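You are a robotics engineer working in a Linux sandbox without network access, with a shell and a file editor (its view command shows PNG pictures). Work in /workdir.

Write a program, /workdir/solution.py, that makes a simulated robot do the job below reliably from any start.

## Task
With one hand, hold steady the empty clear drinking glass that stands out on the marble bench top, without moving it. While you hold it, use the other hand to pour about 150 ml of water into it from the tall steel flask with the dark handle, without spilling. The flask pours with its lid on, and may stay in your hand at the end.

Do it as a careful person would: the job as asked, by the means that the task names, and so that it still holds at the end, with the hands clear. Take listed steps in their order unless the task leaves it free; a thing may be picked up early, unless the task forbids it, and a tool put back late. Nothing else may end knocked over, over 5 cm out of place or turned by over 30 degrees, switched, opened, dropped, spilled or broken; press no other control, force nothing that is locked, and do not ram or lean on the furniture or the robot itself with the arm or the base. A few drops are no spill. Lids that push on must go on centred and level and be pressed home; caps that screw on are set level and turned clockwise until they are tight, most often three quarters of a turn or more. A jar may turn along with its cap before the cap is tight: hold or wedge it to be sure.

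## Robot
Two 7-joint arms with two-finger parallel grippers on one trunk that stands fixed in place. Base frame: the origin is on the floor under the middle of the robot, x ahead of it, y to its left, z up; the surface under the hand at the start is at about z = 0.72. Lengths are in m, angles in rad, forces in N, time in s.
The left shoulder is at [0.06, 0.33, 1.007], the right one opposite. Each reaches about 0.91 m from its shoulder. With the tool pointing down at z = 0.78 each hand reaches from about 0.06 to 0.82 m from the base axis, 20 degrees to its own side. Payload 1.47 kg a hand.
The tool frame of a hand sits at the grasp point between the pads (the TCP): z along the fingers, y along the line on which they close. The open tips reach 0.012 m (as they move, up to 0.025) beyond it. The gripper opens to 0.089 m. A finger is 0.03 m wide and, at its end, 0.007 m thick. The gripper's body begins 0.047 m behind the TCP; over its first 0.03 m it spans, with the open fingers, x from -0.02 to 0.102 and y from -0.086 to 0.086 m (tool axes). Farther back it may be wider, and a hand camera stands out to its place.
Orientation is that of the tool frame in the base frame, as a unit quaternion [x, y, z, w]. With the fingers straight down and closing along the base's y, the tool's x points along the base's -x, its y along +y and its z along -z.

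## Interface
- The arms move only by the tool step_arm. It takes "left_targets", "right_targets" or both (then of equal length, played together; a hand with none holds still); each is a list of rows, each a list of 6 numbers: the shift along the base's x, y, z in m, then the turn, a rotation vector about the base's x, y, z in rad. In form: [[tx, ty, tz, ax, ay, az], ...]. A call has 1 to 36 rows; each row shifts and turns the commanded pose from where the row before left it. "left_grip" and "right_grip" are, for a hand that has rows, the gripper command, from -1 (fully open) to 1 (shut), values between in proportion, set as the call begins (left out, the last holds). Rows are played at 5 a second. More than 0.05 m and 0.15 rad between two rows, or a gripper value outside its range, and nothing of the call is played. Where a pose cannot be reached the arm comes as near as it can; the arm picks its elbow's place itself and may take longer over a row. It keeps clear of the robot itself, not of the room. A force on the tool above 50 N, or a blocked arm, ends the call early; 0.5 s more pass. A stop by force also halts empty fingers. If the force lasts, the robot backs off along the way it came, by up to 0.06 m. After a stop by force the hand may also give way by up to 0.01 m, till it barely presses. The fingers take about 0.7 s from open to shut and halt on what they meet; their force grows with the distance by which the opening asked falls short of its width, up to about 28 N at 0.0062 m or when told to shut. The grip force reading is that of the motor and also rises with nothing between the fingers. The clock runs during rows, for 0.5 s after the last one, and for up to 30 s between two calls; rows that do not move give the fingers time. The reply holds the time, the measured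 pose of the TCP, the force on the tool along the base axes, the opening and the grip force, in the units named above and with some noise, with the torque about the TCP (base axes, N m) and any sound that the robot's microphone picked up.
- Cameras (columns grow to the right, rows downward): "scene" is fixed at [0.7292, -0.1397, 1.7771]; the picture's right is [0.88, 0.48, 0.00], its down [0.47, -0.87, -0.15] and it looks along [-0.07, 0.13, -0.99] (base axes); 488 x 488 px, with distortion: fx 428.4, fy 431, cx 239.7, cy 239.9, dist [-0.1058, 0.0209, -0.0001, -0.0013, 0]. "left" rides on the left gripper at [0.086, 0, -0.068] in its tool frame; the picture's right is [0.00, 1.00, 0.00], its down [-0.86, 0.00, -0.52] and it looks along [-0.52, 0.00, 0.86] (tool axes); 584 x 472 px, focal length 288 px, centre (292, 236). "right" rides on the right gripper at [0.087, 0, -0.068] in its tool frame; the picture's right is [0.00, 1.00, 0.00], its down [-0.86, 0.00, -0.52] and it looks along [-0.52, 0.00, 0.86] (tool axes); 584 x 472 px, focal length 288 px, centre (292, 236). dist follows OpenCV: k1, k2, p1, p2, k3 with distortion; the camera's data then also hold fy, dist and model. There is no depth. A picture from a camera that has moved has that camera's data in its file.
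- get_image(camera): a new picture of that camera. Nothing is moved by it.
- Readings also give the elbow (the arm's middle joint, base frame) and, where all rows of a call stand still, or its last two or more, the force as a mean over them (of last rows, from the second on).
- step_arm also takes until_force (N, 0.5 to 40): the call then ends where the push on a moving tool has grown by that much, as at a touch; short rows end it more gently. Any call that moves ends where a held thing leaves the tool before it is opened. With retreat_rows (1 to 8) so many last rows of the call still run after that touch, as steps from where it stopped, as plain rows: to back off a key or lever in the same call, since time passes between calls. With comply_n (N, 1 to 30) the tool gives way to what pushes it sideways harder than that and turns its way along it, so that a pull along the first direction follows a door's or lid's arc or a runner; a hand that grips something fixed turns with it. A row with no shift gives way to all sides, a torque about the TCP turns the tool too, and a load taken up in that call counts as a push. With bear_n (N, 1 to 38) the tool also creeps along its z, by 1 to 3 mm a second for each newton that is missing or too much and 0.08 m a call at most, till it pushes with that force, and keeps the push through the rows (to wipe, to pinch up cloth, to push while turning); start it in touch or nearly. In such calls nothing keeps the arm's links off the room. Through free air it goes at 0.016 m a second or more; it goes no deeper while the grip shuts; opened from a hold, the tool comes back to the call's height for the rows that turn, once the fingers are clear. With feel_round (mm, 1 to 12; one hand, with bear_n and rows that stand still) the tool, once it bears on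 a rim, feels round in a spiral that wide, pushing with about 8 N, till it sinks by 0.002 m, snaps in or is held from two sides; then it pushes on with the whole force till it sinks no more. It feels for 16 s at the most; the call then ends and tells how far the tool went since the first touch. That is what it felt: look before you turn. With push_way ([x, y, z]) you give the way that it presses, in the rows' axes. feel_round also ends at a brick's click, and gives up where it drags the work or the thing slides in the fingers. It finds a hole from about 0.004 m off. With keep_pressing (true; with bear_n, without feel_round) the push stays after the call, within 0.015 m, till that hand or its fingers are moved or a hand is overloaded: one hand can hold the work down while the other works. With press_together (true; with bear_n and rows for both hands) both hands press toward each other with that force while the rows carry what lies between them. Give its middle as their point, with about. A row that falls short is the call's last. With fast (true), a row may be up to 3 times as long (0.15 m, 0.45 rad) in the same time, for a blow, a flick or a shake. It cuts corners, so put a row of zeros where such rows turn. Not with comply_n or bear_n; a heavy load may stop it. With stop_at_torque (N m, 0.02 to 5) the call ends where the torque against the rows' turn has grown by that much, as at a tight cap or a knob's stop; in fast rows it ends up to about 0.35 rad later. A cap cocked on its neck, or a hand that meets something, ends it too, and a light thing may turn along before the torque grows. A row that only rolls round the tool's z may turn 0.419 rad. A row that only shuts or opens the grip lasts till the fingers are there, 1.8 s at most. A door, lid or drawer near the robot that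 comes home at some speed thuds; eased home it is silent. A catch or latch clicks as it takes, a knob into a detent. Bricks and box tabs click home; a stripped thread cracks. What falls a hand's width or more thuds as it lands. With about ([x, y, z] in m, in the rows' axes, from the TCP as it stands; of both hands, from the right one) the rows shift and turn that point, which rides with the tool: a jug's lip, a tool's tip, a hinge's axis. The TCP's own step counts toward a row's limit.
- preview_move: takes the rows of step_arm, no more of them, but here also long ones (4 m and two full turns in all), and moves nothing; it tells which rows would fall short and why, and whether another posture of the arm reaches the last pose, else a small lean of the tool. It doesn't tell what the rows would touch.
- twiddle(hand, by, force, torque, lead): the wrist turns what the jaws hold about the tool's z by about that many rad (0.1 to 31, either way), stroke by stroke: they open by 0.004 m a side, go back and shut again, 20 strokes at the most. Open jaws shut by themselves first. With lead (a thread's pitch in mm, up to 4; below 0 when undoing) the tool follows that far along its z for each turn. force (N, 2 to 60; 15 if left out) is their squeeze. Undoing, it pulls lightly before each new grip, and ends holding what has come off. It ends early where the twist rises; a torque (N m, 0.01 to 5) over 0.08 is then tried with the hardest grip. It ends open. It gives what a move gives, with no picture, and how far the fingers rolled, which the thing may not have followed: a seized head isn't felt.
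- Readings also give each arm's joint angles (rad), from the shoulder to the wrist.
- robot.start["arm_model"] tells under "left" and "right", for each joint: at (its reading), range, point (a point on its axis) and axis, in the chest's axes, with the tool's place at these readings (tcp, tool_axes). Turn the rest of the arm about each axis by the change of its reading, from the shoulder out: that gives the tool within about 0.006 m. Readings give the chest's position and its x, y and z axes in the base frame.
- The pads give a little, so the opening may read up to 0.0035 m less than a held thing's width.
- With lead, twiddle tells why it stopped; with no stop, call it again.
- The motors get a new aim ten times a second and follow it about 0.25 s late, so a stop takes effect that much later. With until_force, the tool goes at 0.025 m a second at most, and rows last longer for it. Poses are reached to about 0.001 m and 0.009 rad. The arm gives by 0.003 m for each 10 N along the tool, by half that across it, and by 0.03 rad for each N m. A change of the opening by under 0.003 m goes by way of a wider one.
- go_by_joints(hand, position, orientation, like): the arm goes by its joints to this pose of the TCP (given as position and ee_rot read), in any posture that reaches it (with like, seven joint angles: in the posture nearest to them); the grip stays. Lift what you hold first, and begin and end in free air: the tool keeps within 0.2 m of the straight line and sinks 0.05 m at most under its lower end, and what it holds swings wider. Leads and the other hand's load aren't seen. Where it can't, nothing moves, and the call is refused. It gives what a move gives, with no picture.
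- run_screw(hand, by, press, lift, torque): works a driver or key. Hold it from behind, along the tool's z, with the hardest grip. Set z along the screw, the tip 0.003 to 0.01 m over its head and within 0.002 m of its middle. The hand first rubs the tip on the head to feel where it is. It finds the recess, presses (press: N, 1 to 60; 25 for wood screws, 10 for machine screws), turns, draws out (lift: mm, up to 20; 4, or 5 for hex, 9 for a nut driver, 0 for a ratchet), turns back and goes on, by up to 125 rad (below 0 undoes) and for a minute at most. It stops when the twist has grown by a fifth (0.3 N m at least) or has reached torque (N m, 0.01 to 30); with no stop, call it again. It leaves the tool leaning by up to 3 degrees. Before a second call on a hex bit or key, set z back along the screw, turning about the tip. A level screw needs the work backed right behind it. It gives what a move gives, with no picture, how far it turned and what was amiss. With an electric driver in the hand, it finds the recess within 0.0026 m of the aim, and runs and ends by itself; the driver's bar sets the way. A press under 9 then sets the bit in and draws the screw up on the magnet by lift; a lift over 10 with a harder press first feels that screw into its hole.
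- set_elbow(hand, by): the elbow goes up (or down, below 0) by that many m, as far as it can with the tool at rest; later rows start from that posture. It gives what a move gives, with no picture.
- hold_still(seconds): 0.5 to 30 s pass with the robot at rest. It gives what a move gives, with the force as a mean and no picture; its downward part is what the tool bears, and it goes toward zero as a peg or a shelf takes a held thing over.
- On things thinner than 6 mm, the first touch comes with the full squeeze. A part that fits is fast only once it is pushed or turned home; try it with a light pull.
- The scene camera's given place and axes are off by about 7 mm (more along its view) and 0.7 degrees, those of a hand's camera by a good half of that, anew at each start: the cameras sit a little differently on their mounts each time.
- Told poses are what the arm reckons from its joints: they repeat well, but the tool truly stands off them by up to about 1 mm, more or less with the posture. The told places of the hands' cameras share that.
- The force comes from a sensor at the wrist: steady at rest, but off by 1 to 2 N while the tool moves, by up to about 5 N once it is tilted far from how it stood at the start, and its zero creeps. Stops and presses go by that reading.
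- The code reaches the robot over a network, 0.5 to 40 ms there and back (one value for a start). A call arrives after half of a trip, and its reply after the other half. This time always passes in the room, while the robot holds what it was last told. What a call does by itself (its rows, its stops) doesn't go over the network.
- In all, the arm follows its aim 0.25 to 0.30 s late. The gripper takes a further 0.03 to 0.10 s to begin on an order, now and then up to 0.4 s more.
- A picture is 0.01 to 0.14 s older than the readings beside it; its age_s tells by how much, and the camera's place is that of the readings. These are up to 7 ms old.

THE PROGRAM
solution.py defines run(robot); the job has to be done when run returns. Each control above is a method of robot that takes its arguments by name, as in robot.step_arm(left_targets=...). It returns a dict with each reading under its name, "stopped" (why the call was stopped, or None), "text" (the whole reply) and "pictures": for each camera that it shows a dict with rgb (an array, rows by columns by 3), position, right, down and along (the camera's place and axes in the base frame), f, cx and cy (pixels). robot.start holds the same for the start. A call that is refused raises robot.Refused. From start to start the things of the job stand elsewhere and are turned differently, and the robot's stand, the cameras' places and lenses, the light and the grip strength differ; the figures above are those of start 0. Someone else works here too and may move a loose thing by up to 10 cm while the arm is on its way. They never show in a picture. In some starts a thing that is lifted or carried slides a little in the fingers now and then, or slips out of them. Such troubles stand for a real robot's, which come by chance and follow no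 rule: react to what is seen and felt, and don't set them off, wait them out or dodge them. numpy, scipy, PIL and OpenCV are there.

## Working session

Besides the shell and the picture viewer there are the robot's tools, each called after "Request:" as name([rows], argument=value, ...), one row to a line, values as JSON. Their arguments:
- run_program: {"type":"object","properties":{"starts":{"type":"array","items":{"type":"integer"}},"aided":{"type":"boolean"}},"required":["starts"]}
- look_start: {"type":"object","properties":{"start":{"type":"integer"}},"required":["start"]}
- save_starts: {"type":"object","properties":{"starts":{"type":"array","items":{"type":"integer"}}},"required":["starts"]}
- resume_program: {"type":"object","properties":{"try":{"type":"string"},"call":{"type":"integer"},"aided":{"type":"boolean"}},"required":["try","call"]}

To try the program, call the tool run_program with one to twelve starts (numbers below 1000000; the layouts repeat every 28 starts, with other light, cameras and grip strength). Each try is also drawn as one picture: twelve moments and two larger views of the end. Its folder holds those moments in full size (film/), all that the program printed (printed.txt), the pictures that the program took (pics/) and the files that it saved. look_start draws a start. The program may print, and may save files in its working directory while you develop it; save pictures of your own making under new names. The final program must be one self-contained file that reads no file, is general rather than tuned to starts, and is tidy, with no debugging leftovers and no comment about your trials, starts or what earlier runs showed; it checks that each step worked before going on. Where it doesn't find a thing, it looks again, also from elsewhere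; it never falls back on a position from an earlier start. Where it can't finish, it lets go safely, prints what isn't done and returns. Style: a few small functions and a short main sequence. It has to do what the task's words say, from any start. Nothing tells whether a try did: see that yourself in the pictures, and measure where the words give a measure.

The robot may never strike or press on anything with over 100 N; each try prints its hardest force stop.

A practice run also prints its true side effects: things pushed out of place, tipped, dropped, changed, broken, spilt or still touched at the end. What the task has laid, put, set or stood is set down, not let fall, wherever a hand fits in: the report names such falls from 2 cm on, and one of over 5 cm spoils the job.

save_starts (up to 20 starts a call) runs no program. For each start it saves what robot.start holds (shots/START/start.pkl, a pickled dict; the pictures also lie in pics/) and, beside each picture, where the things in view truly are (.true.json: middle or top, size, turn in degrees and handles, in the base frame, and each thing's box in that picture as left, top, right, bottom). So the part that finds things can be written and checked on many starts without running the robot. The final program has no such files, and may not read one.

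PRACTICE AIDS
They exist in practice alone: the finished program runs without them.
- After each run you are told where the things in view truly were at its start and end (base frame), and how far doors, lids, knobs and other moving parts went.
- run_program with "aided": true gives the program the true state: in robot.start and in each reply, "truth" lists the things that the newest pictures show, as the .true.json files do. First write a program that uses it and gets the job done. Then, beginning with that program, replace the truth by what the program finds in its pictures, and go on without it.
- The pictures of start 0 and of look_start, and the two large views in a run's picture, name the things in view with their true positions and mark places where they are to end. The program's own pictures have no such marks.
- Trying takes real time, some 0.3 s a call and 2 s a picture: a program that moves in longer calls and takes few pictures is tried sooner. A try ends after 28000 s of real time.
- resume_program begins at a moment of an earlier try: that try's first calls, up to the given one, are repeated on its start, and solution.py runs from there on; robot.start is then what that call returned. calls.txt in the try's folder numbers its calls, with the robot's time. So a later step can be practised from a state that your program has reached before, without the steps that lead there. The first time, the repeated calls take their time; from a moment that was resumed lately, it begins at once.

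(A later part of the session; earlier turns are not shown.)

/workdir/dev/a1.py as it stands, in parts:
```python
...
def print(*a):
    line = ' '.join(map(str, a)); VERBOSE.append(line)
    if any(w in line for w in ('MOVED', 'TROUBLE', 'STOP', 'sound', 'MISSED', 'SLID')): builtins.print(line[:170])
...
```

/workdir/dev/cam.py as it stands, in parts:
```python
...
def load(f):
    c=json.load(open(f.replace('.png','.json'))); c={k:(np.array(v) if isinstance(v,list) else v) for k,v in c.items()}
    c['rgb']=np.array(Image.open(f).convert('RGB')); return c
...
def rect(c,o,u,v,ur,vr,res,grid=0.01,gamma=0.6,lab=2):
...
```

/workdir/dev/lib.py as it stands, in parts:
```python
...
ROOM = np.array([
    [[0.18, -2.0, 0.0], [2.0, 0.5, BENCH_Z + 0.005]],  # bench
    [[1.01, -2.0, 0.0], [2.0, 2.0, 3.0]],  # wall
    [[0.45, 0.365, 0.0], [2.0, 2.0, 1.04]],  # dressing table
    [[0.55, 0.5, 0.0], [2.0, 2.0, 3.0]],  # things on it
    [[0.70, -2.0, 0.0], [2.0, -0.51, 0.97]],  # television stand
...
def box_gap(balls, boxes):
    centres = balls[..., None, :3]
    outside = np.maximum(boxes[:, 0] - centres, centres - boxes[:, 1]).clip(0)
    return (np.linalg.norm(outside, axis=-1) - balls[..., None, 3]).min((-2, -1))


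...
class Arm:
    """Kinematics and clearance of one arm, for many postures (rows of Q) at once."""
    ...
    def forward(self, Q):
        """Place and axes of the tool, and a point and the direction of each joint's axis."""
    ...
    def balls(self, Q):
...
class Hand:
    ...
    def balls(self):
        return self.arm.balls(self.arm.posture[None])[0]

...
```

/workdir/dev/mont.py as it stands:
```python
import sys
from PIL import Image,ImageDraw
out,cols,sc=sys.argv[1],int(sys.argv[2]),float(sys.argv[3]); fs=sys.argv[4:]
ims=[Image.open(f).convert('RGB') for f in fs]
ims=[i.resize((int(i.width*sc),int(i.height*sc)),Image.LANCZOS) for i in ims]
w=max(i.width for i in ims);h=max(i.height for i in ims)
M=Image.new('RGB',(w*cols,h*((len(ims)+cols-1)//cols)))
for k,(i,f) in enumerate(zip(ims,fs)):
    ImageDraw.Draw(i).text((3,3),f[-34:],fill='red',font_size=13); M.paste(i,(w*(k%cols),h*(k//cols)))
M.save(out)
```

```bash
cd /workdir/runs; ls; ls 013_start39; cat 013_start39/verbose.txt | cut -c1-230
```

```text
003_start0
004_start0
005_start0
006_start0
007_start0
008_start0
009_start0
010_start1
010_start2
011_start12
011_start19
011_start21
011_start27
011_start3
011_start4
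011_start5
011_start6
011_start8
011_start9
012_start19
012_start3
013_start31
013_start35
013_start38
013_start39
013_start41
013_start42
013_start43
013_start44
013_start45
013_start46
013_start47
013_start48
calls.txt
film
film.png
log.pkl
pics
printed.txt
solution.py
verbose.txt
start (0.624,-0.161,0.720,y156,t0) (0.718,0.081,0.724,y-0,t0)
turn right 0.72 (0.624,-0.161,0.720,y156,t0) (0.500,-0.280,0.720,y165,t0) 9
  [7] scene flask entry: flask ([0.61, -0.155, 0.866], 156.0, 0) glass ([0.718, 0.081], 0) 
  [9] right flask 1: flask ([0.61, -0.155, 0.866], 156.0, 0) glass ([0.718, 0.081], 0) 
  [11] right flask 2: flask ([0.61, -0.155, 0.866], 156.0, 0) glass ([0.718, 0.081], 0) 
  [15] right flask 3: flask ([0.61, -0.155, 0.866], 156.0, 0) glass ([0.718, 0.081], 0) 
  [17] shut F [-3.11  0.18 -1.21] M [0.39 0.29 0.06] w 0.01 28.0
  [17] right held: flask ([0.61, -0.155, 0.866], 156.0, 0) glass ([0.718, 0.081], 0) inhand [-4.  1.  2.] dtilt -1.1
  [23] lifted F [ -0.74  -1.16 -13.75] M [ 0.34  0.61 -0.07] w 0.01 27.9
  [23] right held: flask ([0.637, -0.167, 0.92], 156.0, 19) glass ([0.718, 0.081], 0) inhand [-3.  0.  3.] dtilt -0.9
  [27] over target F [ -0.81  -0.91 -13.77] M [ 0.23  0.66 -0.11] w 0.01 28.1
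  [27] right held: flask ([0.539, -0.291, 0.923], 165.0, 19) glass ([0.718, 0.081], 0) inhand [-3.  1.  2.] dtilt -1.0
  !! step_arm stopped in row 14 (right hand): the force on the tool changed by as much as was asked; the []
  [32] touch True -0.0015 F [ -1.24  -1.   -11.33] M [ 0.18  0.59 -0.12] w 0.01 28.0
  [36] stood F [-0.41 -1.14 -1.79] M [ 0.28  0.39 -0.08] w 0.01 27.8
  [41] right flask 1: flask ([0.489, -0.279, 0.866], 165.0, 0) glass ([0.718, 0.081], 0) 
put (0.500,-0.280,0.720,y165,t0) (0.504,-0.283,0.720,y165,t0)
fetch 0.71 (0.504,-0.283,0.720,y165,t0) 75 [ 1.311  1.078 -1.046  0.931 -0.627  2.371  1.673]
  [53] scene flask entry: flask ([0.489, -0.279, 0.866], 165.0, 0) glass ([0.718, 0.081], 0) 
  [55] right flask 1: flask ([0.489, -0.279, 0.866], 165.0, 0) glass ([0.718, 0.081], 0) 
  [57] right flask 2: flask ([0.489, -0.279, 0.866], 165.0, 0) glass ([0.718, 0.081], 0) 
  [60] right flask 3: flask ([0.489, -0.279, 0.866], 165.0, 0) glass ([0.718, 0.081], 0) 
  [63] shut F [ 0.77  0.08 -1.43] M [-0.03  0.51 -0.29] w 0.01 28.5
  [63] right held: flask ([0.49, -0.279, 0.866], 165.0, 0) glass ([0.718, 0.081], 0) inhand [-3. -1.  1.] dtilt -0.6
  [68] lifted F [  1.73  -0.21 -13.89] M [ 0.15  0.67 -0.26] w 0.01 27.2
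  [68] right held: flask ([0.507, -0.286, 0.89], 165.0, 19) glass ([0.718, 0.081], 0) inhand [ -2.   1. -29.] dtilt -1.1
station 0.71 75 -30
  [76] waiting F [  0.68  -1.47 -13.06] M [-0.03 -0.13  0.17] w 0.0095 28.1
  [76] right held: flask ([0.627, -0.212, 0.875], -105.0, 39) glass ([0.718, 0.081], 0) inhand [ -2. -11. -41.] dtilt -1.1
  [84] scene glass entry: flask ([0.627, -0.212, 0.875], -105.0, 39) glass ([0.718, 0.081], 0) inhand [ -2. -11. -41.] dtilt -1.1
  [86] left glass 1: flask ([0.627, -0.212, 0.875], -105.0, 39) glass ([0.718, 0.081], 0) inhand [ -2. -11. -41.] dtilt -1.2
  [88] left glass 2: flask ([0.627, -0.212, 0.875], -105.0, 39) glass ([0.718, 0.081], 0) inhand [ -2. -11. -41.] dtilt -1.1
  !! step_arm stopped in row 5 (left hand): the arm was blocked (forearm on something outside); the comm ['the left forearm leant on something, up to 52 N', 'hardest press of base, trunk or arm so far: 51 N', 'stops so far: 1']
  [92] left glass 3: flask ([0.627, -0.212, 0.875], -105.0, 39) glass ([0.718, 0.081], 0) inhand [ -2. -11. -41.] dtilt -1.1
  [94] glass held F [ 0.3   0.37 -0.1 ] M [-0.03  0.07 -0.07] w 0.0621 0.1
  [94] left glass held: flask ([0.627, -0.212, 0.875], -105.0, 39) glass ([0.719, 0.07], 0) inhand [ -2. -11. -41.] dtilt -1.1
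  [98] first F [ 0.62 -1.69 -7.16] M [ 0.39 -0.2   0.18] w 0.01 27.9
  [98] right held: flask ([0.653, -0.13, 0.865], -105.0, 53) glass ([0.719, 0.07], 0) inhand [ -4. -11. -42.] dtilt -1.5
  [98] left pour: flask ([0.653, -0.13, 0.865], -105.0, 53) glass ([0.719, 0.07], 0) inhand [ -4. -11. -42.] dtilt -1.5
  [103] tilt 70 F [  0.59  -1.73 -13.29] M [ 0.78 -0.35  0.21] w 0.01 28.0
  [103] left pour: flask ([0.653, -0.133, 0.895], -106.0, 69) glass ([0.719, 0.07], 0) inhand [ -3. -10. -41.] dtilt -1.0
  [107] tilt 78 F [  0.62  -1.71 -13.4 ] M [ 0.88 -0.38  0.2 ] w 0.0116 28.2
  [107] left pour: flask ([0.656, -0.123, 0.916], -106.0, 73) glass ([0.719, 0.07], 0) inhand [ -9. -10. -36.] dtilt -5.1
  [112] tilt 81 F [  0.62  -1.76 -13.31] M [ 0.92 -0.37  0.2 ] w 0.0128 27.8
  [112] left pour: flask ([0.656, -0.118, 0.924], -105.0, 75) glass ([0.719, 0.07], 0) inhand [-12. -11. -34.] dtilt -6.2
  [113] left flow: flask ([0.658, -0.115, 0.928], -105.0, 75) glass ([0.719, 0.07], 0) inhand [-13. -10. -32.] dtilt -7.4
  [117] tilt 82.5 F [  0.63  -1.64 -13.22] M [ 0.93 -0.37  0.18] w 0.0133 27.6
  [117] left pour: flask ([0.658, -0.115, 0.928], -105.0, 75) glass ([0.719, 0.07], 0) inhand [-13. -10. -32.] dtilt -7.5
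  [121] tilt 84 F [  0.57  -1.69 -13.16] M [ 0.94 -0.36  0.2 ] w 0.0136 28.3
  [121] left pour: flask ([0.658, -0.112, 0.931], -106.0, 76) glass ([0.719, 0.07], 0) inhand [-15. -11. -30.] dtilt -8.1
  [122] left flow: flask ([0.659, -0.11, 0.934], -106.0, 76) glass ([0.719, 0.07], 0) inhand [-15. -11. -29.] dtilt -9.1
  [125] tilt 85 F [  0.59  -1.8  -13.23] M [ 0.95 -0.37  0.22] w 0.0139 28.4
  [125] left pour: flask ([0.659, -0.11, 0.933], -106.0, 76) glass ([0.719, 0.07], 0) inhand [-16. -10. -29.] dtilt -9.1
  [130] tilt 86 F [  0.6   -1.74 -13.2 ] M [ 0.95 -0.37  0.2 ] w 0.0145 28.0
  [130] left pour: flask ([0.659, -0.108, 0.936], -106.0, 76) glass ([0.719, 0.07], 0) inhand [-16. -11. -29.] dtilt -9.9
  [130] right held: flask ([0.659, -0.108, 0.936], -106.0, 76) glass ([0.719, 0.07], 0) inhand [-16. -11. -29.] dtilt -9.9
  [136] back F [  0.52  -2.21 -10.8 ] M [-0.24 -0.02  0.19] w 0.0095 28.1
  [136] left full: flask ([0.628, -0.225, 0.874], -105.0, 40) glass ([0.719, 0.07], 0) inhand [ -2. -10. -42.] dtilt -0.5
  [140] left after: flask ([0.628, -0.224, 0.874], -105.0, 40) glass ([0.719, 0.07], 0) inhand [ -2. -11. -42.] dtilt -0.4
  [158] over target F [ 3.93  0.46 -5.09] M [ 0.1  -0.47 -0.19] w 0.01 27.9
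  [158] right held: flask ([0.536, -0.276, 0.879], 166.0, 18) glass ([0.719, 0.07], 0) inhand [ -3. -12. -42.] dtilt -1.4
  !! step_arm stopped in row 2 (right hand): the force on the tool changed by as much as was asked; the  ['hardest press of base, trunk or arm so far: 51 N', 'stops so far: 1']
  [160] touch True 0.0391 F [ 3.24 -0.04 -7.57] M [-0.01 -0.08 -0.19] w 0.0095 27.8
  [164] stood F [-4.52 -1.09  6.91] M [ 0.28  0.17 -0.22] w 0.0095 27.8
  [170] right flask 1: flask ([0.496, -0.263, 0.866], 157.0, 0) glass ([0.719, 0.07], 0) 
put (0.505,-0.283,0.720,y165,t0) (0.510,-0.270,0.720,y157,t0)
```

View /workdir/runs/013_start39/film.png

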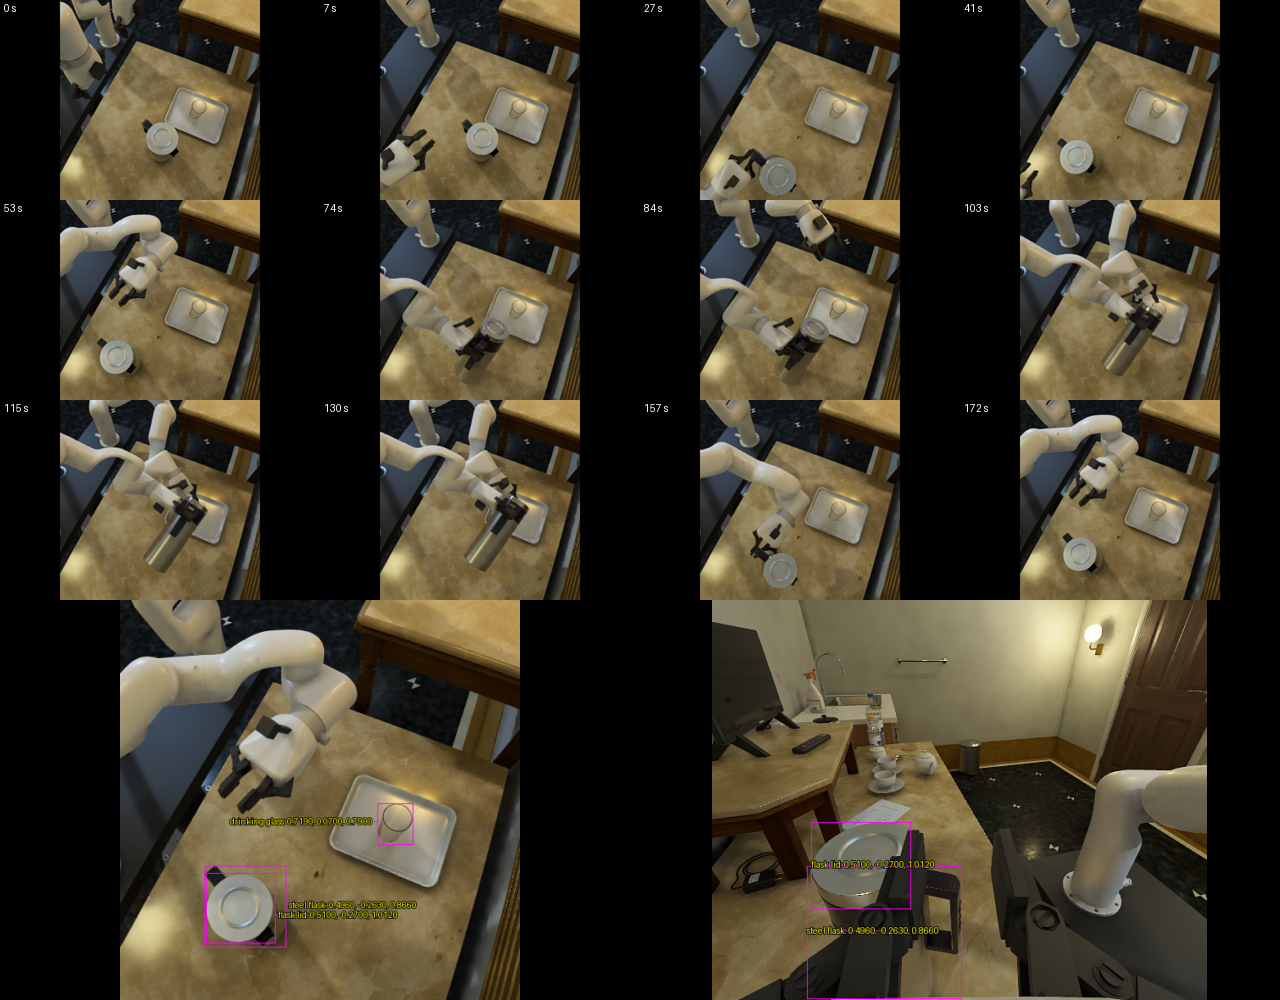

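```bash
cd /workdir/runs; grep -h -E "!!|MISSED|TROUBLE" 013_*/verbose.txt | grep -v "changed by as much" | cut -c1-250; echo; for d in 013_*; do echo $d $(grep "right held" $d/verbose.txt | sed 's/.*inhand//' | sed 's/dtilt.*//' | tr -d '\n' | tr -s ' '); done; cat 013_start39/calls.txt | sed -n 25,60p | cut -c1-200
```

```text
MISSED [-0.836  0.214  0.24   2.203 -1.2   -1.201  0.647] [ 0.398  0.45  -1.152  2.157 -1.002 -1.548  0.871]
MISSED [ 1.437 -1.424 -1.348  1.98   0.134  1.008 -1.401] [ 1.382 -0.922 -1.562  1.937  0.7    1.21  -1.798]
MISSED [-1.712  1.389  1.78   1.978  0.179  1.013 -1.434] [-1.751  1.129  1.679  1.958  0.485  1.094 -1.648]
MISSED [-1.977  1.35   1.919  2.445  0.359  0.759 -1.504] [-2.091  1.04   1.934  2.41   0.744  0.922 -1.791]
MISSED [-1.867  1.665  1.907  2.455 -0.134  0.722 -1.132] [-2.077  1.075  1.932  2.414  0.709  0.899 -1.765]
TROUBLE too many
  !! step_arm stopped in row 5 (left hand): the arm was blocked (forearm on something outside); the comm ['the left forearm leant on something, up to 52 N', 'hardest press of base, trunk or arm so far: 51 N', 'stops so far: 1']
  !! step_arm stopped in row 6 (left hand): the arm was blocked (forearm on something outside); the comm ['the left forearm leant on something, up to 18 N', 'stops so far: 1']
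  !! step_arm  ['the left forearm leant on something, up to 6 N', 'stops so far: 1']
MISSED [ 1.435 -1.433 -1.344  1.984  0.125  1.007 -1.394] [ 1.381 -0.927 -1.559  1.937  0.698  1.206 -1.798]
MISSED [-1.699  1.435  1.797  1.98   0.121  1.003 -1.392] [-1.747  1.155  1.693  1.963  0.452  1.077 -1.625]
MISSED [ 1.426 -1.352 -1.376  1.977  0.224  1.017 -1.467] [ 1.388 -0.916 -1.564  1.934  0.705  1.208 -1.798]
MISSED [-1.903  1.524  1.903  2.43   0.091  0.749 -1.307] [-1.997  1.248  1.909  2.409  0.487  0.833 -1.604]
MISSED [ 1.219 -1.465 -1.238  2.427  0.18   0.758 -1.375] [ 1.08  -1.065 -1.23   2.388  0.705  0.929 -1.768]
TROUBLE too many
MISSED [ 0.826 -1.391 -0.867  2.772 -1.822  0.587  1.022] [ 0.508 -1.052 -0.754  2.726 -1.843  0.176  1.229]

013_start31 [-1. 0. 1.] [-1. 0. -2.] [-2. 1. -0.] [-2. 1. 0.] [-2. 1. 1.] [-1. 1. 0.]
013_start35 [-2. -0. 1.] [-2. 1. 1.] [-3. 1. 2.] [-2. 1. 2.] [-3. 0. 2.] [-2. 0. 1.]
013_start38 [-1. -1. 1.] [-1. 2. -1.] [-1. 2. -1.]
013_start39 [-4. 1. 2.] [-3. 0. 3.] [-3. 1. 2.] [-3. -1. 1.] [ -2. 1. -29.] [ -2. -11. -41.] [ -4. -11. -42.] [-16. -11. -29.] [ -3. -12. -42.]
013_start41 [-2. -0. 1.] [-1. 1. -1.] [-2. 1. -6.] [-2. 1. -6.] [-2. 1. -5.] [-2. 1. -6.]
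013_start42 [-2. -0. 1.] [-1. 0. 1.] [-2. -0. 1.] [-2. 0. 1.] [-2. 1. 1.] [-2. 0. 0.]
013_start43 [-3. -0. 1.] [ 1. 2. -6.] [-3. 1. 0.] [-3. 1. 1.] [-3. 2. 1.] [-2. 1. 0.]
013_start44 [-2. -0. 1.] [-2. 0. 2.] [-2. 1. -6.]
013_start45 [-1. -1. 1.] [-2. 0. 1.] [-2. 1. 1.] [-2. 1. 1.] [-2. 1. 1.] [-2. 0. 1.]
013_start46 [-2. -1. 1.] [ 2. 3. -12.] [-2. 3. -6.] [-2. 3. -7.] [ -3. 2. -12.] [ -2. 2. -13.]
013_start47 [-2. 1. 1.] [-2. 1. 1.] [-2. 1. 2.] [-2. -0. 2.] [-2. 2. 1.] [-2. 2. 1.] [-2. 3. 1.] [-2. 2. 2.] [-2. 2. 0.]
013_start48 [-2. -0. 1.] [-1. -1. 2.] [-2. -0. 1.] [-1. -0. 1.] [-2. 1. 1.] [-2. 2. 2.] [-2. 0. 1.] [-3. 1. 1.] [-2. 1. 1.]
25 41.0 s step_arm
26 41.0 s get_image
27 43.0 s step_arm
28 45.9 s go_by_joints
29 48.3 s go_by_joints
30 50.7 s go_by_joints
31 52.7 s step_arm
32 52.7 s get_image
33 55.1 s step_arm
34 55.1 s get_image
35 56.7 s step_arm
36 56.7 s get_image
37 60.3 s step_arm
38 60.4 s get_image
39 62.0 s step_arm
40 63.1 s hold_still
41 63.1 s get_image
42 66.6 s step_arm
43 67.7 s hold_still
44 67.7 s get_image
45 74.5 s step_arm
46 75.6 s hold_still
47 75.6 s get_image
48 76.8 s step_arm
49 80.0 s go_by_joints
50 83.9 s go_by_joints
51 83.9 s get_image
52 86.5 s step_arm
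53 86.5 s get_image
54 88.5 s step_arm
55 88.5 s get_image
56 91.7 s step_arm
57 91.7 s get_image
58 93.1 s step_arm
59 94.2 s hold_still
60 94.2 s get_image
```

```bash
cd /workdir/dev; grep -l "forearm" ../runs/01*/verbose.txt ../runs/01*/printed.txt; cat lib.py | head -5; cat > t8.py <<'E'
import pickle,sys,glob
from lib import *
np.set_printoptions(precision=3, suppress=True, linewidth=200)
for d in sys.argv[1:]:
    L=pickle.load(open(f'../runs/{d}/log.pkl','rb'))
    n=int(d.split('start')[1])
    st=pickle.load(open(f'../shots/{n if n<40 else n%28}/start.pkl','rb'))
    arm=Arm(st,'left')
    print(d)
    for e in L:
        if e['tag'] in('glass entry','glass 1','glass 2','glass 3','after'):
            q=np.array(e['readings']['left_joint angles'])
            B=arm.balls(q[None])[0]
            p,R,pts,ax=arm.forward(q[None])
            print(' ',e['tag'],q,'elbow',e['readings']['left_elbow'],'wrist',pts[0,4],'gap',np.round([box_gap(B[None],ROOM[i:i+1])[0] for i in (0,2,3,9)],3))
E
python3 t8.py 013_start39 013_start41 013_start42 013_start43 013_start45 013_start46 013_start47 013_start48 013_start31 013_start35
```

```text
../runs/013_start39/verbose.txt
../runs/013_start42/verbose.txt
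"""Hold the drinking glass with the left hand and pour 150 ml into it from the flask with the right.

The flask is held by the outer bar of its handle, one finger through the loop, so that a roll of the
wrist pours. Where the handle can't be taken that way, the flask is first turned and set down again.
The amount is read from the water level in the left hand's camera.
013_start39
  glass entry [ 1.201 -0.337 -0.763  2.346  0.504 -0.101  2.405] elbow [0.072, 0.3999, 1.296] wrist [0.36  0.228 1.194] gap [0.346 0.133 0.228 0.335]
  glass 1 [ 2.224 -0.742 -1.805  2.524  0.234 -0.73   2.241] elbow [0.2258, 0.4642, 1.2151] wrist [0.359 0.219 1.001] gap [0.145 0.062 0.228 0.222]
  glass 2 [ 2.538 -1.045 -2.084  2.264  0.122 -0.824  2.14 ] elbow [0.3049, 0.4429, 1.1319] wrist [0.41  0.185 0.919] gap [0.058 0.045 0.183 0.198]
  glass 3 [ 2.649 -1.119 -2.105  2.131  0.154 -0.812  2.093] elbow [0.3241, 0.4201, 1.1111] wrist [0.431 0.155 0.908] gap [0.044 0.042 0.168 0.21 ]
  after [ 2.046 -0.684 -1.618  2.658  0.283 -0.733  2.257] elbow [0.1921, 0.4719, 1.2329] wrist [0.321 0.226 1.019] gap [0.164 0.078 0.24  0.217]
013_start41
  glass entry [-0.138  0.01   0.679  1.962 -1.384  0.265 -1.653] elbow [0.108, 0.3031, 1.2999] wrist [0.404 0.125 1.238] gap [0.345 0.243 0.338 0.343]
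  glass 1 [-0.044  0.344  0.677  2.068 -2.295  0.548 -0.829] elbow [0.1989, 0.303, 1.2689] wrist [0.423 0.101 1.091] gap [0.145 0.161 0.304 0.297]
  glass 2 [ 0.014  0.707  0.634  1.854 -2.48   0.67  -0.824] elbow [0.2822, 0.2961, 1.2018] wrist [0.48  0.086 1.003] gap [0.057 0.138 0.239 0.267]
  glass 3 [ 0.089  0.949  0.574  1.524 -2.485  0.593 -0.929] elbow [0.32, 0.2779, 1.1423] wrist [0.544 0.074 0.965] gap [0.025 0.088 0.222 0.282]
  after [-0.056  0.347  0.691  2.07  -2.295  0.548 -0.827] elbow [0.1989, 0.304, 1.269] wrist [0.423 0.101 1.09 ] gap [0.145 0.161 0.303 0.296]
013_start42
  glass entry [ 1.684 -0.794 -0.777  2.423 -1.702  0.913 -1.662] elbow [0.1172, 0.5071, 1.2388] wrist [0.282 0.197 1.238] gap [0.34  0.233 0.317 0.3  ]
  glass 1 [ 1.916 -0.55  -1.253  2.623 -2.314  0.852 -0.976] elbow [0.154, 0.4441, 1.2651] wrist [0.299 0.181 1.083] gap [0.146 0.172 0.311 0.203]
  glass 2 [ 2.515 -0.658 -1.918  2.436 -2.592  0.962 -0.84 ] elbow [0.2459, 0.4029, 1.2281] wrist [0.358 0.158 1.003] gap [0.059 0.119 0.233 0.188]
  glass 3 [ 2.681 -0.867 -2.094  2.187 -2.679  0.937 -0.93 ] elbow [0.2961, 0.3961, 1.1759] wrist [0.422 0.145 0.966] gap [0.026 0.075 0.192 0.205]
  after [ 1.894 -0.494 -1.232  2.615 -2.313  0.812 -0.934] elbow [0.146, 0.431, 1.2729] wrist [0.299 0.178 1.085] gap [0.145 0.174 0.319 0.202]
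013_start43
  glass entry [-0.513 -0.014  0.96   1.965 -1.349  0.41  -1.604] elbow [0.1038, 0.3051, 1.2999] wrist [0.416 0.156 1.243] gap [0.347 0.221 0.311 0.343]
  glass 1 [-0.372  0.405  0.935  2.11  -2.164  0.744 -0.934] elbow [0.2101, 0.343, 1.2639] wrist [0.437 0.144 1.085] gap [0.146 0.128 0.281 0.314]
  glass 2 [-0.246  0.759  0.801  1.906 -2.391  0.848 -0.916] elbow [0.291, 0.3493, 1.1941] wrist [0.496 0.142 0.999] gap [0.058 0.084 0.21  0.293]
  glass 3 [-0.173  0.986  0.738  1.6   -2.436  0.775 -1.019] elbow [0.328, 0.3409, 1.1361] wrist [0.562 0.147 0.961] gap [0.026 0.05  0.185 0.278]
  after [-0.382  0.414  0.949  2.11  -2.159  0.752 -0.949] elbow [0.211, 0.345, 1.2631] wrist [0.437 0.143 1.085] gap [0.146 0.127 0.279 0.314]
013_start45
  glass entry [ 1.374  0.805 -1.749  1.74  -1.41  -0.808 -1.1  ] elbow [0.1511, 0.1388, 1.217] wrist [0.483 0.236 1.275] gap [0.336 0.174 0.202 0.299]
  glass 1 [ 1.34   1.178 -1.48   2.142 -0.632 -0.944 -1.611] elbow [0.173, 0.077, 1.115] wrist [0.47  0.249 1.041] gap [0.145 0.063 0.212 0.253]
  glass 2 [ 1.152  1.375 -1.299  1.88  -0.421 -0.881 -1.63 ] elbow [0.2239, 0.0851, 1.0501] wrist [0.527 0.233 0.952] gap [0.058 0.08  0.218 0.198]
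  glass 3 [ 0.946  1.445 -1.216  1.51  -0.435 -0.721 -1.6  ] elbow [0.271, 0.1209, 1.026] wrist [0.593 0.215 0.922] gap [0.025 0.096 0.231 0.182]
  after [ 1.342  1.173 -1.477  2.142 -0.63  -0.941 -1.62 ] elbow [0.173, 0.0771, 1.1159] wrist [0.47  0.247 1.041] gap [0.146 0.065 0.213 0.254]
013_start46
  glass entry [ 1.504 -1.014 -0.616  2.604 -1.621  0.965 -1.763] elbow [0.0748, 0.5581, 1.198] wrist [0.236 0.247 1.231] gap [0.322 0.196 0.317 0.274]
  glass 1 [ 1.625 -0.796 -1.077  2.848 -2.334  0.913 -1.117] elbow [0.1161, 0.519, 1.2302] wrist [0.254 0.236 1.075] gap [0.146 0.156 0.318 0.172]
  glass 2 [ 2.201 -0.644 -1.723  2.651 -2.663  0.983 -0.822] elbow [0.2091, 0.4471, 1.237] wrist [0.315 0.207 1.003] gap [0.058 0.129 0.266 0.169]
  glass 3 [ 2.457 -0.812 -1.993  2.41  -2.754  0.976 -0.887] elbow [0.2659, 0.4369, 1.193] wrist [0.38  0.192 0.968] gap [0.026 0.082 0.215 0.175]
  after [ 1.6   -0.768 -1.058  2.843 -2.332  0.887 -1.1  ] elbow [0.1112, 0.5131, 1.236] wrist [0.255 0.236 1.076] gap [0.146 0.154 0.316 0.173]
013_start47
  glass entry [-1.196 -0.211  1.513  2.119 -0.412 -0.106 -2.519] elbow [0.0871, 0.2558, 1.2941] wrist [0.412 0.174 1.188] gap [0.345 0.184 0.266 0.34 ]
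  glass 1 [-1.784 -0.691  2.084  2.272 -0.194 -0.651 -2.389] elbow [0.1482, 0.138, 1.216] wrist [0.417 0.181 0.994] gap [0.146 0.106 0.262 0.242]
  glass 2 [-2.018 -1.018  2.257  1.986 -0.127 -0.705 -2.281] elbow [0.212, 0.1071, 1.1329] wrist [0.477 0.17  0.911] gap [0.058 0.12  0.259 0.215]
  glass 3 [-2.199 -1.185  2.335  1.637 -0.145 -0.588 -2.243] elbow [0.2581, 0.122, 1.0841] wrist [0.544 0.155 0.882] gap [0.026 0.137 0.272 0.242]
  after [-1.78  -0.693  2.08   2.274 -0.199 -0.649 -2.386] elbow [0.148, 0.1369, 1.2161] wrist [0.416 0.181 0.994] gap [0.145 0.107 0.262 0.241]
013_start48
  glass entry [-1.117  0.874  2.318  2.391  1.391 -1.216  1.536] elbow [0.1831, 0.495, 1.2219] wrist [0.252 0.151 1.247] gap [0.323 0.153 0.252 0.291]
  glass 1 [-0.85   0.88   1.574  2.803  0.642 -1.337  2.18 ] elbow [0.2481, 0.4651, 1.1941] wrist [0.237 0.169 1.005] gap [0.146 0.098 0.223 0.173]
  glass 2 [-0.576  1.084  1.138  2.571  0.323 -1.374  2.185] elbow [0.3119, 0.4371, 1.1239] wrist [0.294 0.154 0.917] gap [0.058 0.081 0.176 0.108]
  glass 3 [-0.469  1.178  1.047  2.307  0.274 -1.246  2.143] elbow [0.3309, 0.416, 1.095] wrist [0.361 0.134 0.888] gap [0.026 0.053 0.163 0.133]
  after [-0.85   0.864  1.567  2.805  0.641 -1.33   2.19 ] elbow [0.2471, 0.4629, 1.197] wrist [0.237 0.17  1.003] gap [0.145 0.097 0.225 0.172]
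013_start31
  glass entry [ 1.909 -0.7   -1.066  2.215 -1.785  0.833 -1.681] elbow [0.1602, 0.475, 1.247] wrist [0.354 0.182 1.237] gap [0.344 0.204 0.28  0.309]
  glass 1 [ 2.238 -0.693 -1.592  2.391 -2.375  0.869 -1.122] elbow [0.218, 0.445, 1.2319] wrist [0.37  0.17  1.076] gap [0.147 0.12  0.253 0.265]
  glass 2 [ 2.566 -0.916 -1.957  2.189 -2.62   0.935 -1.079] elbow [0.292, 0.423, 1.1701] wrist [0.427 0.152 0.99 ] gap [0.059 0.066 0.191 0.233]
  glass 3 [ 2.719 -1.089 -2.075  1.901 -2.676  0.857 -1.154] elbow [0.3261, 0.3989, 1.1201] wrist [0.493 0.139 0.953] gap [0.027 0.036 0.168 0.263]
  after [ 2.241 -0.667 -1.602  2.391 -2.386  0.855 -1.1  ] elbow [0.2149, 0.4399, 1.2359] wrist [0.37  0.17  1.075] gap [0.146 0.12  0.256 0.264]
013_start35
  glass entry [ 2.131 -0.656 -1.216  2.072 -1.798  1.1   -1.569] elbow [0.189, 0.443, 1.2501] wrist [0.377 0.146 1.245] gap [0.345 0.21  0.272 0.313]
  glass 1 [ 2.428 -0.71  -1.705  2.267 -2.22   1.101 -1.107] elbow [0.242, 0.4192, 1.225] wrist [0.39  0.138 1.076] gap [0.146 0.132 0.231 0.287]
  glass 2 [ 2.655 -0.937 -2.004  2.075 -2.459  1.108 -1.065] elbow [0.3021, 0.4052, 1.1631] wrist [0.45  0.136 0.991] gap [0.059 0.065 0.184 0.261]
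  glass 3 [ 2.758 -1.103 -2.107  1.801 -2.538  1.011 -1.14 ] elbow [0.331, 0.3899, 1.115] wrist [0.516 0.14  0.954] gap [0.026 0.029 0.167 0.263]
  after [ 2.426 -0.696 -1.712  2.269 -2.22   1.087 -1.098] elbow [0.2399, 0.418, 1.2268] wrist [0.391 0.139 1.076] gap [0.145 0.131 0.233 0.287]
```

```bash
cd /workdir/runs; cat 013_start42/verbose.txt | cut -c1-210 | head -40; cat 013_start39/printed.txt | cut -c1-300; ls 013_start39/film 013_start39/pics
```

```text
start (0.607,-0.240,0.720,y55,t0) (0.613,0.031,0.724,y-0,t0)
turn left 0.86 (0.607,-0.240,0.720,y55,t0) (0.500,-0.200,0.720,y-15,t0) -70
  [9] scene flask entry: flask ([0.616, -0.227, 0.866], 55.0, 0) glass ([0.613, 0.031], 0) 
  [11] left flask 1: flask ([0.616, -0.227, 0.866], 55.0, 0) glass ([0.613, 0.031], 0) 
  [13] left flask 2: flask ([0.616, -0.227, 0.866], 55.0, 0) glass ([0.613, 0.031], 0) 
  [16] left flask 3: flask ([0.616, -0.227, 0.866], 55.0, 0) glass ([0.613, 0.031], 0) 
  [19] shut F [1.71 2.94 0.2 ] M [ 0.24 -0.18 -0.21] w 0.0099 28.0
  [19] left held: flask ([0.616, -0.228, 0.866], 55.0, 0) glass ([0.613, 0.031], 0) inhand [-3. -1.  1.] dtilt -0.6
  [24] lifted F [  0.33   0.64 -12.77] M [ 0.61 -0.28 -0.13] w 0.0099 28.0
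  [24] left held: flask ([0.601, -0.25, 0.919], 55.0, 20) glass ([0.613, 0.031], 0) inhand [-2. -2.  1.] dtilt 0.0
  [29] over target F [ -0.04   0.27 -10.87] M [ 0.23 -0.76  0.  ] w 0.0099 27.9
  [29] left held: flask ([0.462, -0.19, 0.918], -14.0, 19) glass ([0.613, 0.031], 0) inhand [-2. -1. -0.] dtilt -0.9
  !! step_arm stopped in row 13 (left hand): the force on the tool changed by as much as was asked; the  []
  [34] touch True 0.0000 F [ 1.08  0.09 -6.94] M [ 0.2  -0.84  0.01] w 0.0099 28.0
  [38] stood F [-0.65  0.98  0.08] M [ 0.16 -0.58  0.01] w 0.0099 27.7
  !! step_arm stopped in row 6 (left hand): the arm was blocked (forearm on something outside); the comm ['the left forearm leant on something, up to 18 N', 'stops so far: 1']
  [42] left flask 1: flask ([0.51, -0.204, 0.866], -15.0, 0) glass ([0.613, 0.031], 0) 
  !! step_arm  ['the left forearm leant on something, up to 6 N', 'stops so far: 1']
put (0.500,-0.200,0.720,y-15,t0) (0.495,-0.200,0.720,y-15,t0)
fetch 0.86 (0.495,-0.200,0.720,y-15,t0) 120 [ 1.435 -1.433 -1.344  1.984  0.125  1.007 -1.394]
MISSED [ 1.435 -1.433 -1.344  1.984  0.125  1.007 -1.394] [ 1.381 -0.927 -1.559  1.937  0.698  1.206 -1.798]
fetch 0.71 (0.495,-0.200,0.720,y-15,t0) 105 [-1.705  1.439  1.8    1.984  0.116  1.006 -1.388]
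  [66] scene flask entry: flask ([0.51, -0.204, 0.866], -15.0, 0) glass ([0.613, 0.031], 0) 
  [68] right flask 1: flask ([0.51, -0.204, 0.866], -15.0, 0) glass ([0.613, 0.031], 0) 
  [70] right flask 2: flask ([0.51, -0.204, 0.866], -15.0, 0) glass ([0.613, 0.031], 0) 
  [74] right flask 3: flask ([0.51, -0.204, 0.866], -15.0, 0) glass ([0.613, 0.031], 0) 
  [76] shut F [ 2.25 -1.06 -0.03] M [-0.13 -0.43  0.  ] w 0.0099 27.8
  [76] right held: flask ([0.51, -0.204, 0.866], -15.0, 0) glass ([0.613, 0.031], 0) inhand [-2. -0.  1.] dtilt -0.6
  [82] lifted F [  0.12  -0.18 -12.38] M [-0.35 -0.73  0.03] w 0.0099 28.5
  [82] right held: flask ([0.484, -0.196, 0.919], -15.0, 19) glass ([0.613, 0.031], 0) inhand [-1.  0.  1.] dtilt -0.8
station 0.9 105 -15
  [87] waiting F [  0.43  -0.42 -12.53] M [-0.39  0.04  0.1 ] w 0.0099 27.9
  [87] right held: flask ([0.684, -0.238, 0.909], -75.0, 39) glass ([0.613, 0.031], 0) inhand [-2. -0.  1.] dtilt -1.0
  [92] scene glass entry: flask ([0.684, -0.238, 0.909], -75.0, 39) glass ([0.613, 0.031], 0) inhand [-2. -0.  1.] dtilt -1.0
  [95] left glass 1: flask ([0.685, -0.237, 0.909], -75.0, 39) glass ([0.613, 0.031], 0) inhand [-2.  1.  2.] dtilt -1.0
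  [97] left glass 2: flask ([0.685, -0.237, 0.909], -75.0, 39) glass ([0.613, 0.031], 0) inhand [-2.  0.  2.] dtilt -0.9
  [101] left glass 3: flask ([0.685, -0.237, 0.909], -75.0, 39) glass ([0.613, 0.031], 0) inhand [-2.  0.  1.] dtilt -0.9
  [103] glass held F [ 0.46  0.32 -0.44] M [-0.08 -0.11 -0.11] w 0.0676 14.7
  [103] left glass held: flask ([0.685, -0.237, 0.909], -75.0, 39) glass ([0.613, 0.031], 0) inhand [-2.  0.  2.] dtilt -1.0
  [108] first F [  0.45  -0.36 -12.63] M [-0.05  0.14  0.09] w 0.0099 28.6
013_start39/film:
00_0s.png
01_7s.png
02_27s.png
03_41s.png
04_53s.png
05_74s.png
06_84s.png
07_103s.png
08_115s.png
09_130s.png
10_157s.png
11_172s.png

013_start39/pics:
000_left.json
000_left.png
000_right.json
000_right.png
000_scene.json
000_scene.png
005_scene.json
005_scene.png
007_right.json
007_right.png
009_right.json
009_right.png
012_right.json
012_right.png
015_right.json
015_right.png
019_right.json
019_right.png
023_right.json
023_right.png
032_right.json
032_right.png
039_scene.json
039_scene.png
041_right.json
041_right.png
043_right.json
043_right.png
046_right.json
046_right.png
049_right.json
049_right.png
053_right.json
053_right.png
057_right.json
057_right.png
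062_scene.json
062_scene.png
064_left.json
064_left.png
066_left.json
066_left.png
069_left.json
069_left.png
072_left.json
072_left.png
076_right.json
076_right.png
077_left.json
077_left.png
081_left.json
081_left.png
084_left.json
084_left.png
089_left.json
089_left.png
091_left.json
091_left.png
095_left.json
095_left.png
099_left.json
099_left.png
102_left.json
102_left.png
105_left.json
105_left.png
110_left.json
110_left.png
111_right.json
111_right.png
114_left.json
114_left.png
118_left.json
118_left.png
126_right.json
126_right.png
134_right.json
134_right.png
```

```bash
cd /workdir/dev; python3 mont.py /tmp/m.png 3 0.8 ../runs/013_start39/film/07_103s.png ../runs/013_start39/pics/066_left.png ../runs/013_start39/pics/069_left.png ../runs/013_start39/pics/076_right.png ../runs/013_start42/film/0[2-3]*.png; cat > t9.py <<'E'
import pickle,sys,glob
from lib import *
np.set_printoptions(precision=3, suppress=True, linewidth=200)
for d,idx in (('013_start42',None),('013_start39',None)):
    L=pickle.load(open(f'../runs/{d}/log.pkl','rb'))
    n=int(d.split('start')[1])
    st=pickle.load(open(f'../shots/{n if n<40 else n%28}/start.pkl','rb'))
    arm=Arm(st,'left')
    for e in L[:18]:
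        if e['camera']=='left':
            r=e['readings']; q=np.array(r['left_joint angles'])
            p,R,pts,ax=arm.forward(q[None])
            print(' ',e['tag'],q,'elbow',r['left_elbow'],'wrist',pts[0,4],'tcp',r['left_position'],'R elbow',r['right_elbow'],r['right_position'])
            if 'forearm' in r['text']: print(r['text'][:700])
E
python3 t9.py
```

```text
  flask 1 [-0.293  0.976  1.557  2.189  0.639 -1.136 -1.309] elbow [0.308, 0.3499, 1.1699] wrist [0.297 0.008 1.091] tcp [0.5383, -0.0712, 1.0451] R elbow [-0.0599, -0.381, 1.274] [0.3494, -0.4977, 1.1266]
  flask 2 [-0.108  1.166  1.339  1.972  0.426 -1.094 -1.299] elbow [0.3381, 0.309, 1.1109] wrist [ 0.348 -0.028  1.014] tcp [0.5901, -0.1073, 0.9685] R elbow [-0.0611, -0.3809, 1.2741] [0.3494, -0.4976, 1.1266]
  flask 3 [ 0.063  1.243  1.246  1.632  0.417 -0.934 -1.351] elbow [0.3388, 0.2631, 1.0851] wrist [ 0.407 -0.071  0.999] tcp [0.6487, -0.1487, 0.9498] R elbow [-0.0599, -0.3809, 1.2741] [0.3494, -0.4976, 1.1266]
  held [ 0.066  1.239  1.239  1.628  0.419 -0.932 -1.36 ] elbow [0.3389, 0.2619, 1.0861] wrist [ 0.408 -0.071  0.998] tcp [0.6496, -0.1481, 0.95] R elbow [-0.0599, -0.3809, 1.2741] [0.3494, -0.4976, 1.1266]
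  held [ 0.339  1.047  1.115  1.429  0.709 -0.983 -1.719] elbow [0.295, 0.197, 1.1332] wrist [ 0.367 -0.141  1.071] tcp [0.6149, -0.1972, 1.0257] R elbow [-0.0599, -0.3809, 1.2741] [0.3496, -0.4977, 1.1265]
  held [-0.372  1.162  1.443  1.77   0.208  0.4   -1.845] elbow [0.3321, 0.3802, 1.117] wrist [0.482 0.065 1.08 ] tcp [0.5164, -0.1851, 1.0259] R elbow [-0.0599, -0.3809, 1.2741] [0.3496, -0.4977, 1.1265]
  flask 1 [-0.222  1.265  1.241  1.262  0.225  0.864 -1.616] elbow [0.349, 0.3439, 1.0789] wrist [0.606 0.109 1.039] tcp [0.6172, -0.1403, 0.9711] R elbow [-0.0599, -0.3809, 1.2741] [0.3496, -0.4973, 1.1266]
clock: 42.0
left_position: [0.6172, -0.1403, 0.9711]
left_ee_rot: [-0.482, 0.631, -0.369, -0.483]
left_wrist_force: [-0.4, 0.1, 1.5]
left_moment: [0.16, -0.07, 0.03]
left_width: 0.0335
left_grip_force: 0.0
left_joint angles: [-0.222, 1.265, 1.241, 1.262, 0.225, 0.864, -1.616]
left_elbow: [0.349, 0.3439, 1.0789]
right_position: [0.3496, -0.4973, 1.1266]
right_ee_rot: [0.484, 0.875, 0.015, 0.022]
right_wrist_force: [0.1, -0.1, -0.1]
right_moment: [0.02, 0.01, 0.01]
right_width: 0.0887
right_grip_force: 0.1
right_joint angles: [0.209, -0.604, -0.504, 2.051, -0.262, 1.581, -2.367]
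right_elbow: [-0.0599, -0.3809, 1.2741]
left joints allow a turn about the tool's z of: [1.745, -5.061]
the left for
  glass 1 [ 1.916 -0.55  -1.253  2.623 -2.314  0.852 -0.976] elbow [0.154, 0.4441, 1.2651] wrist [0.299 0.181 1.083] tcp [0.4812, 0.0666, 0.9404] R elbow [0.2439, -0.563, 1.029] [0.6808, -0.272, 1.0023]
  glass 2 [ 2.515 -0.658 -1.918  2.436 -2.592  0.962 -0.84 ] elbow [0.2459, 0.4029, 1.2281] wrist [0.358 0.158 1.003] tcp [0.539, 0.0511, 0.8526] R elbow [0.2439, -0.563, 1.029] [0.681, -0.272, 1.0023]
  glass 1 [ 2.224 -0.742 -1.805  2.524  0.234 -0.73   2.241] elbow [0.2258, 0.4642, 1.2151] wrist [0.359 0.219 1.001] tcp [0.6008, 0.1492, 0.9392] R elbow [0.1019, -0.226, 1.283] [0.6244, -0.2164, 1.001]
  glass 2 [ 2.538 -1.045 -2.084  2.264  0.122 -0.824  2.14 ] elbow [0.3049, 0.4429, 1.1319] wrist [0.41  0.185 0.919] tcp [0.6511, 0.1197, 0.8514] R elbow [0.1019, -0.226, 1.283] [0.6244, -0.2164, 1.001]
```

View /tmp/m.png

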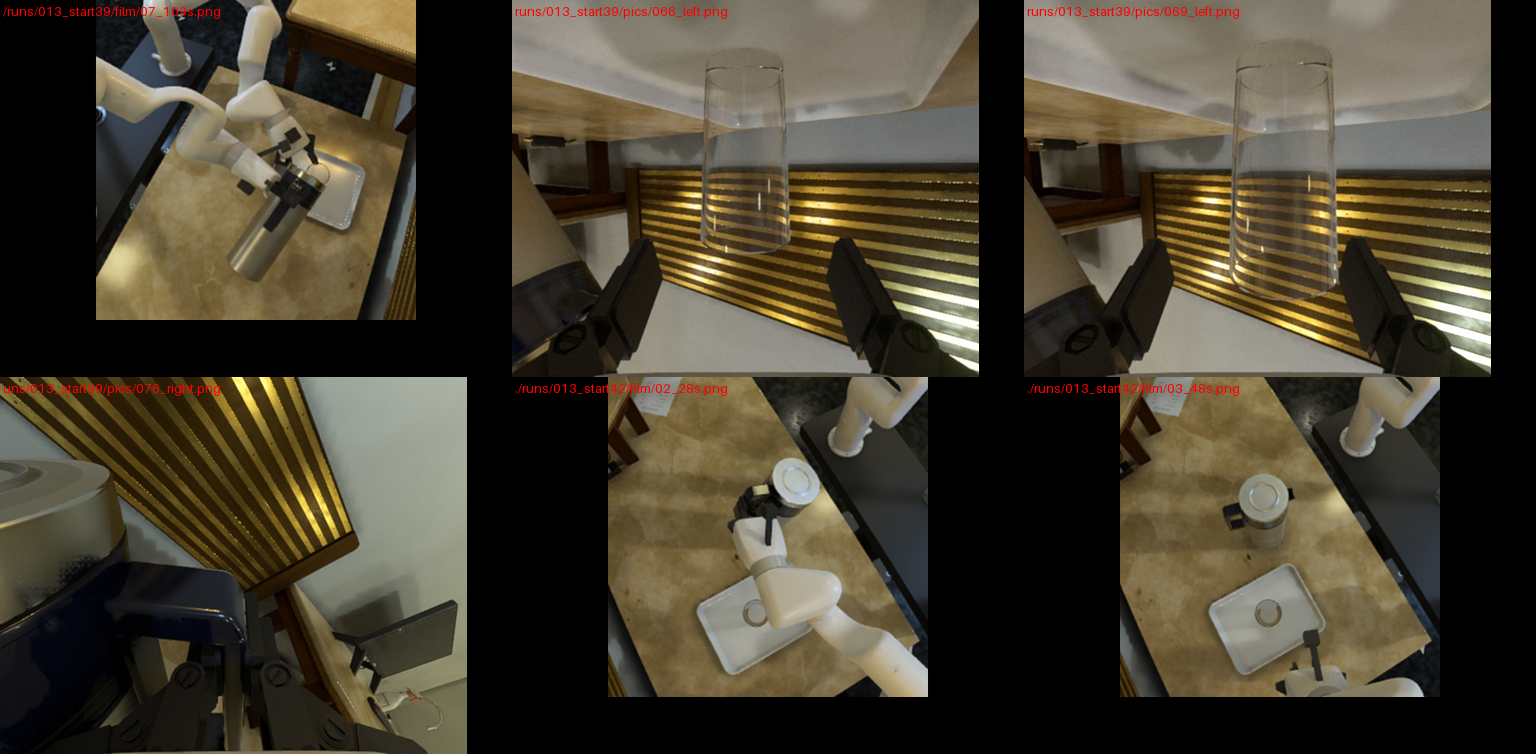

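```bash
cd /workdir/dev; cat > t10.py <<'E'
from cam import *
import sys,glob
ims=[]
for n in range(0,28):
    row=[]
    c=load(glob.glob(f'../shots/{n}/pics/*scene.png')[0])
    im=rect(c,(0,0,float(sys.argv[1])),(1,0,0),(0,1,0),(0.25,0.85),(0.15,0.65),0.0025,grid=0.05)
    cv2.putText(im,str(n),(200,190),0,0.6,(255,255,0))
    ims.append(im)
M=np.vstack([np.hstack(ims[i*7:i*7+7]) for i in range(4)])
Image.fromarray(M).save('/tmp/m.png')
E
python3 t10.py 1.0
```

```text
(no output)
```

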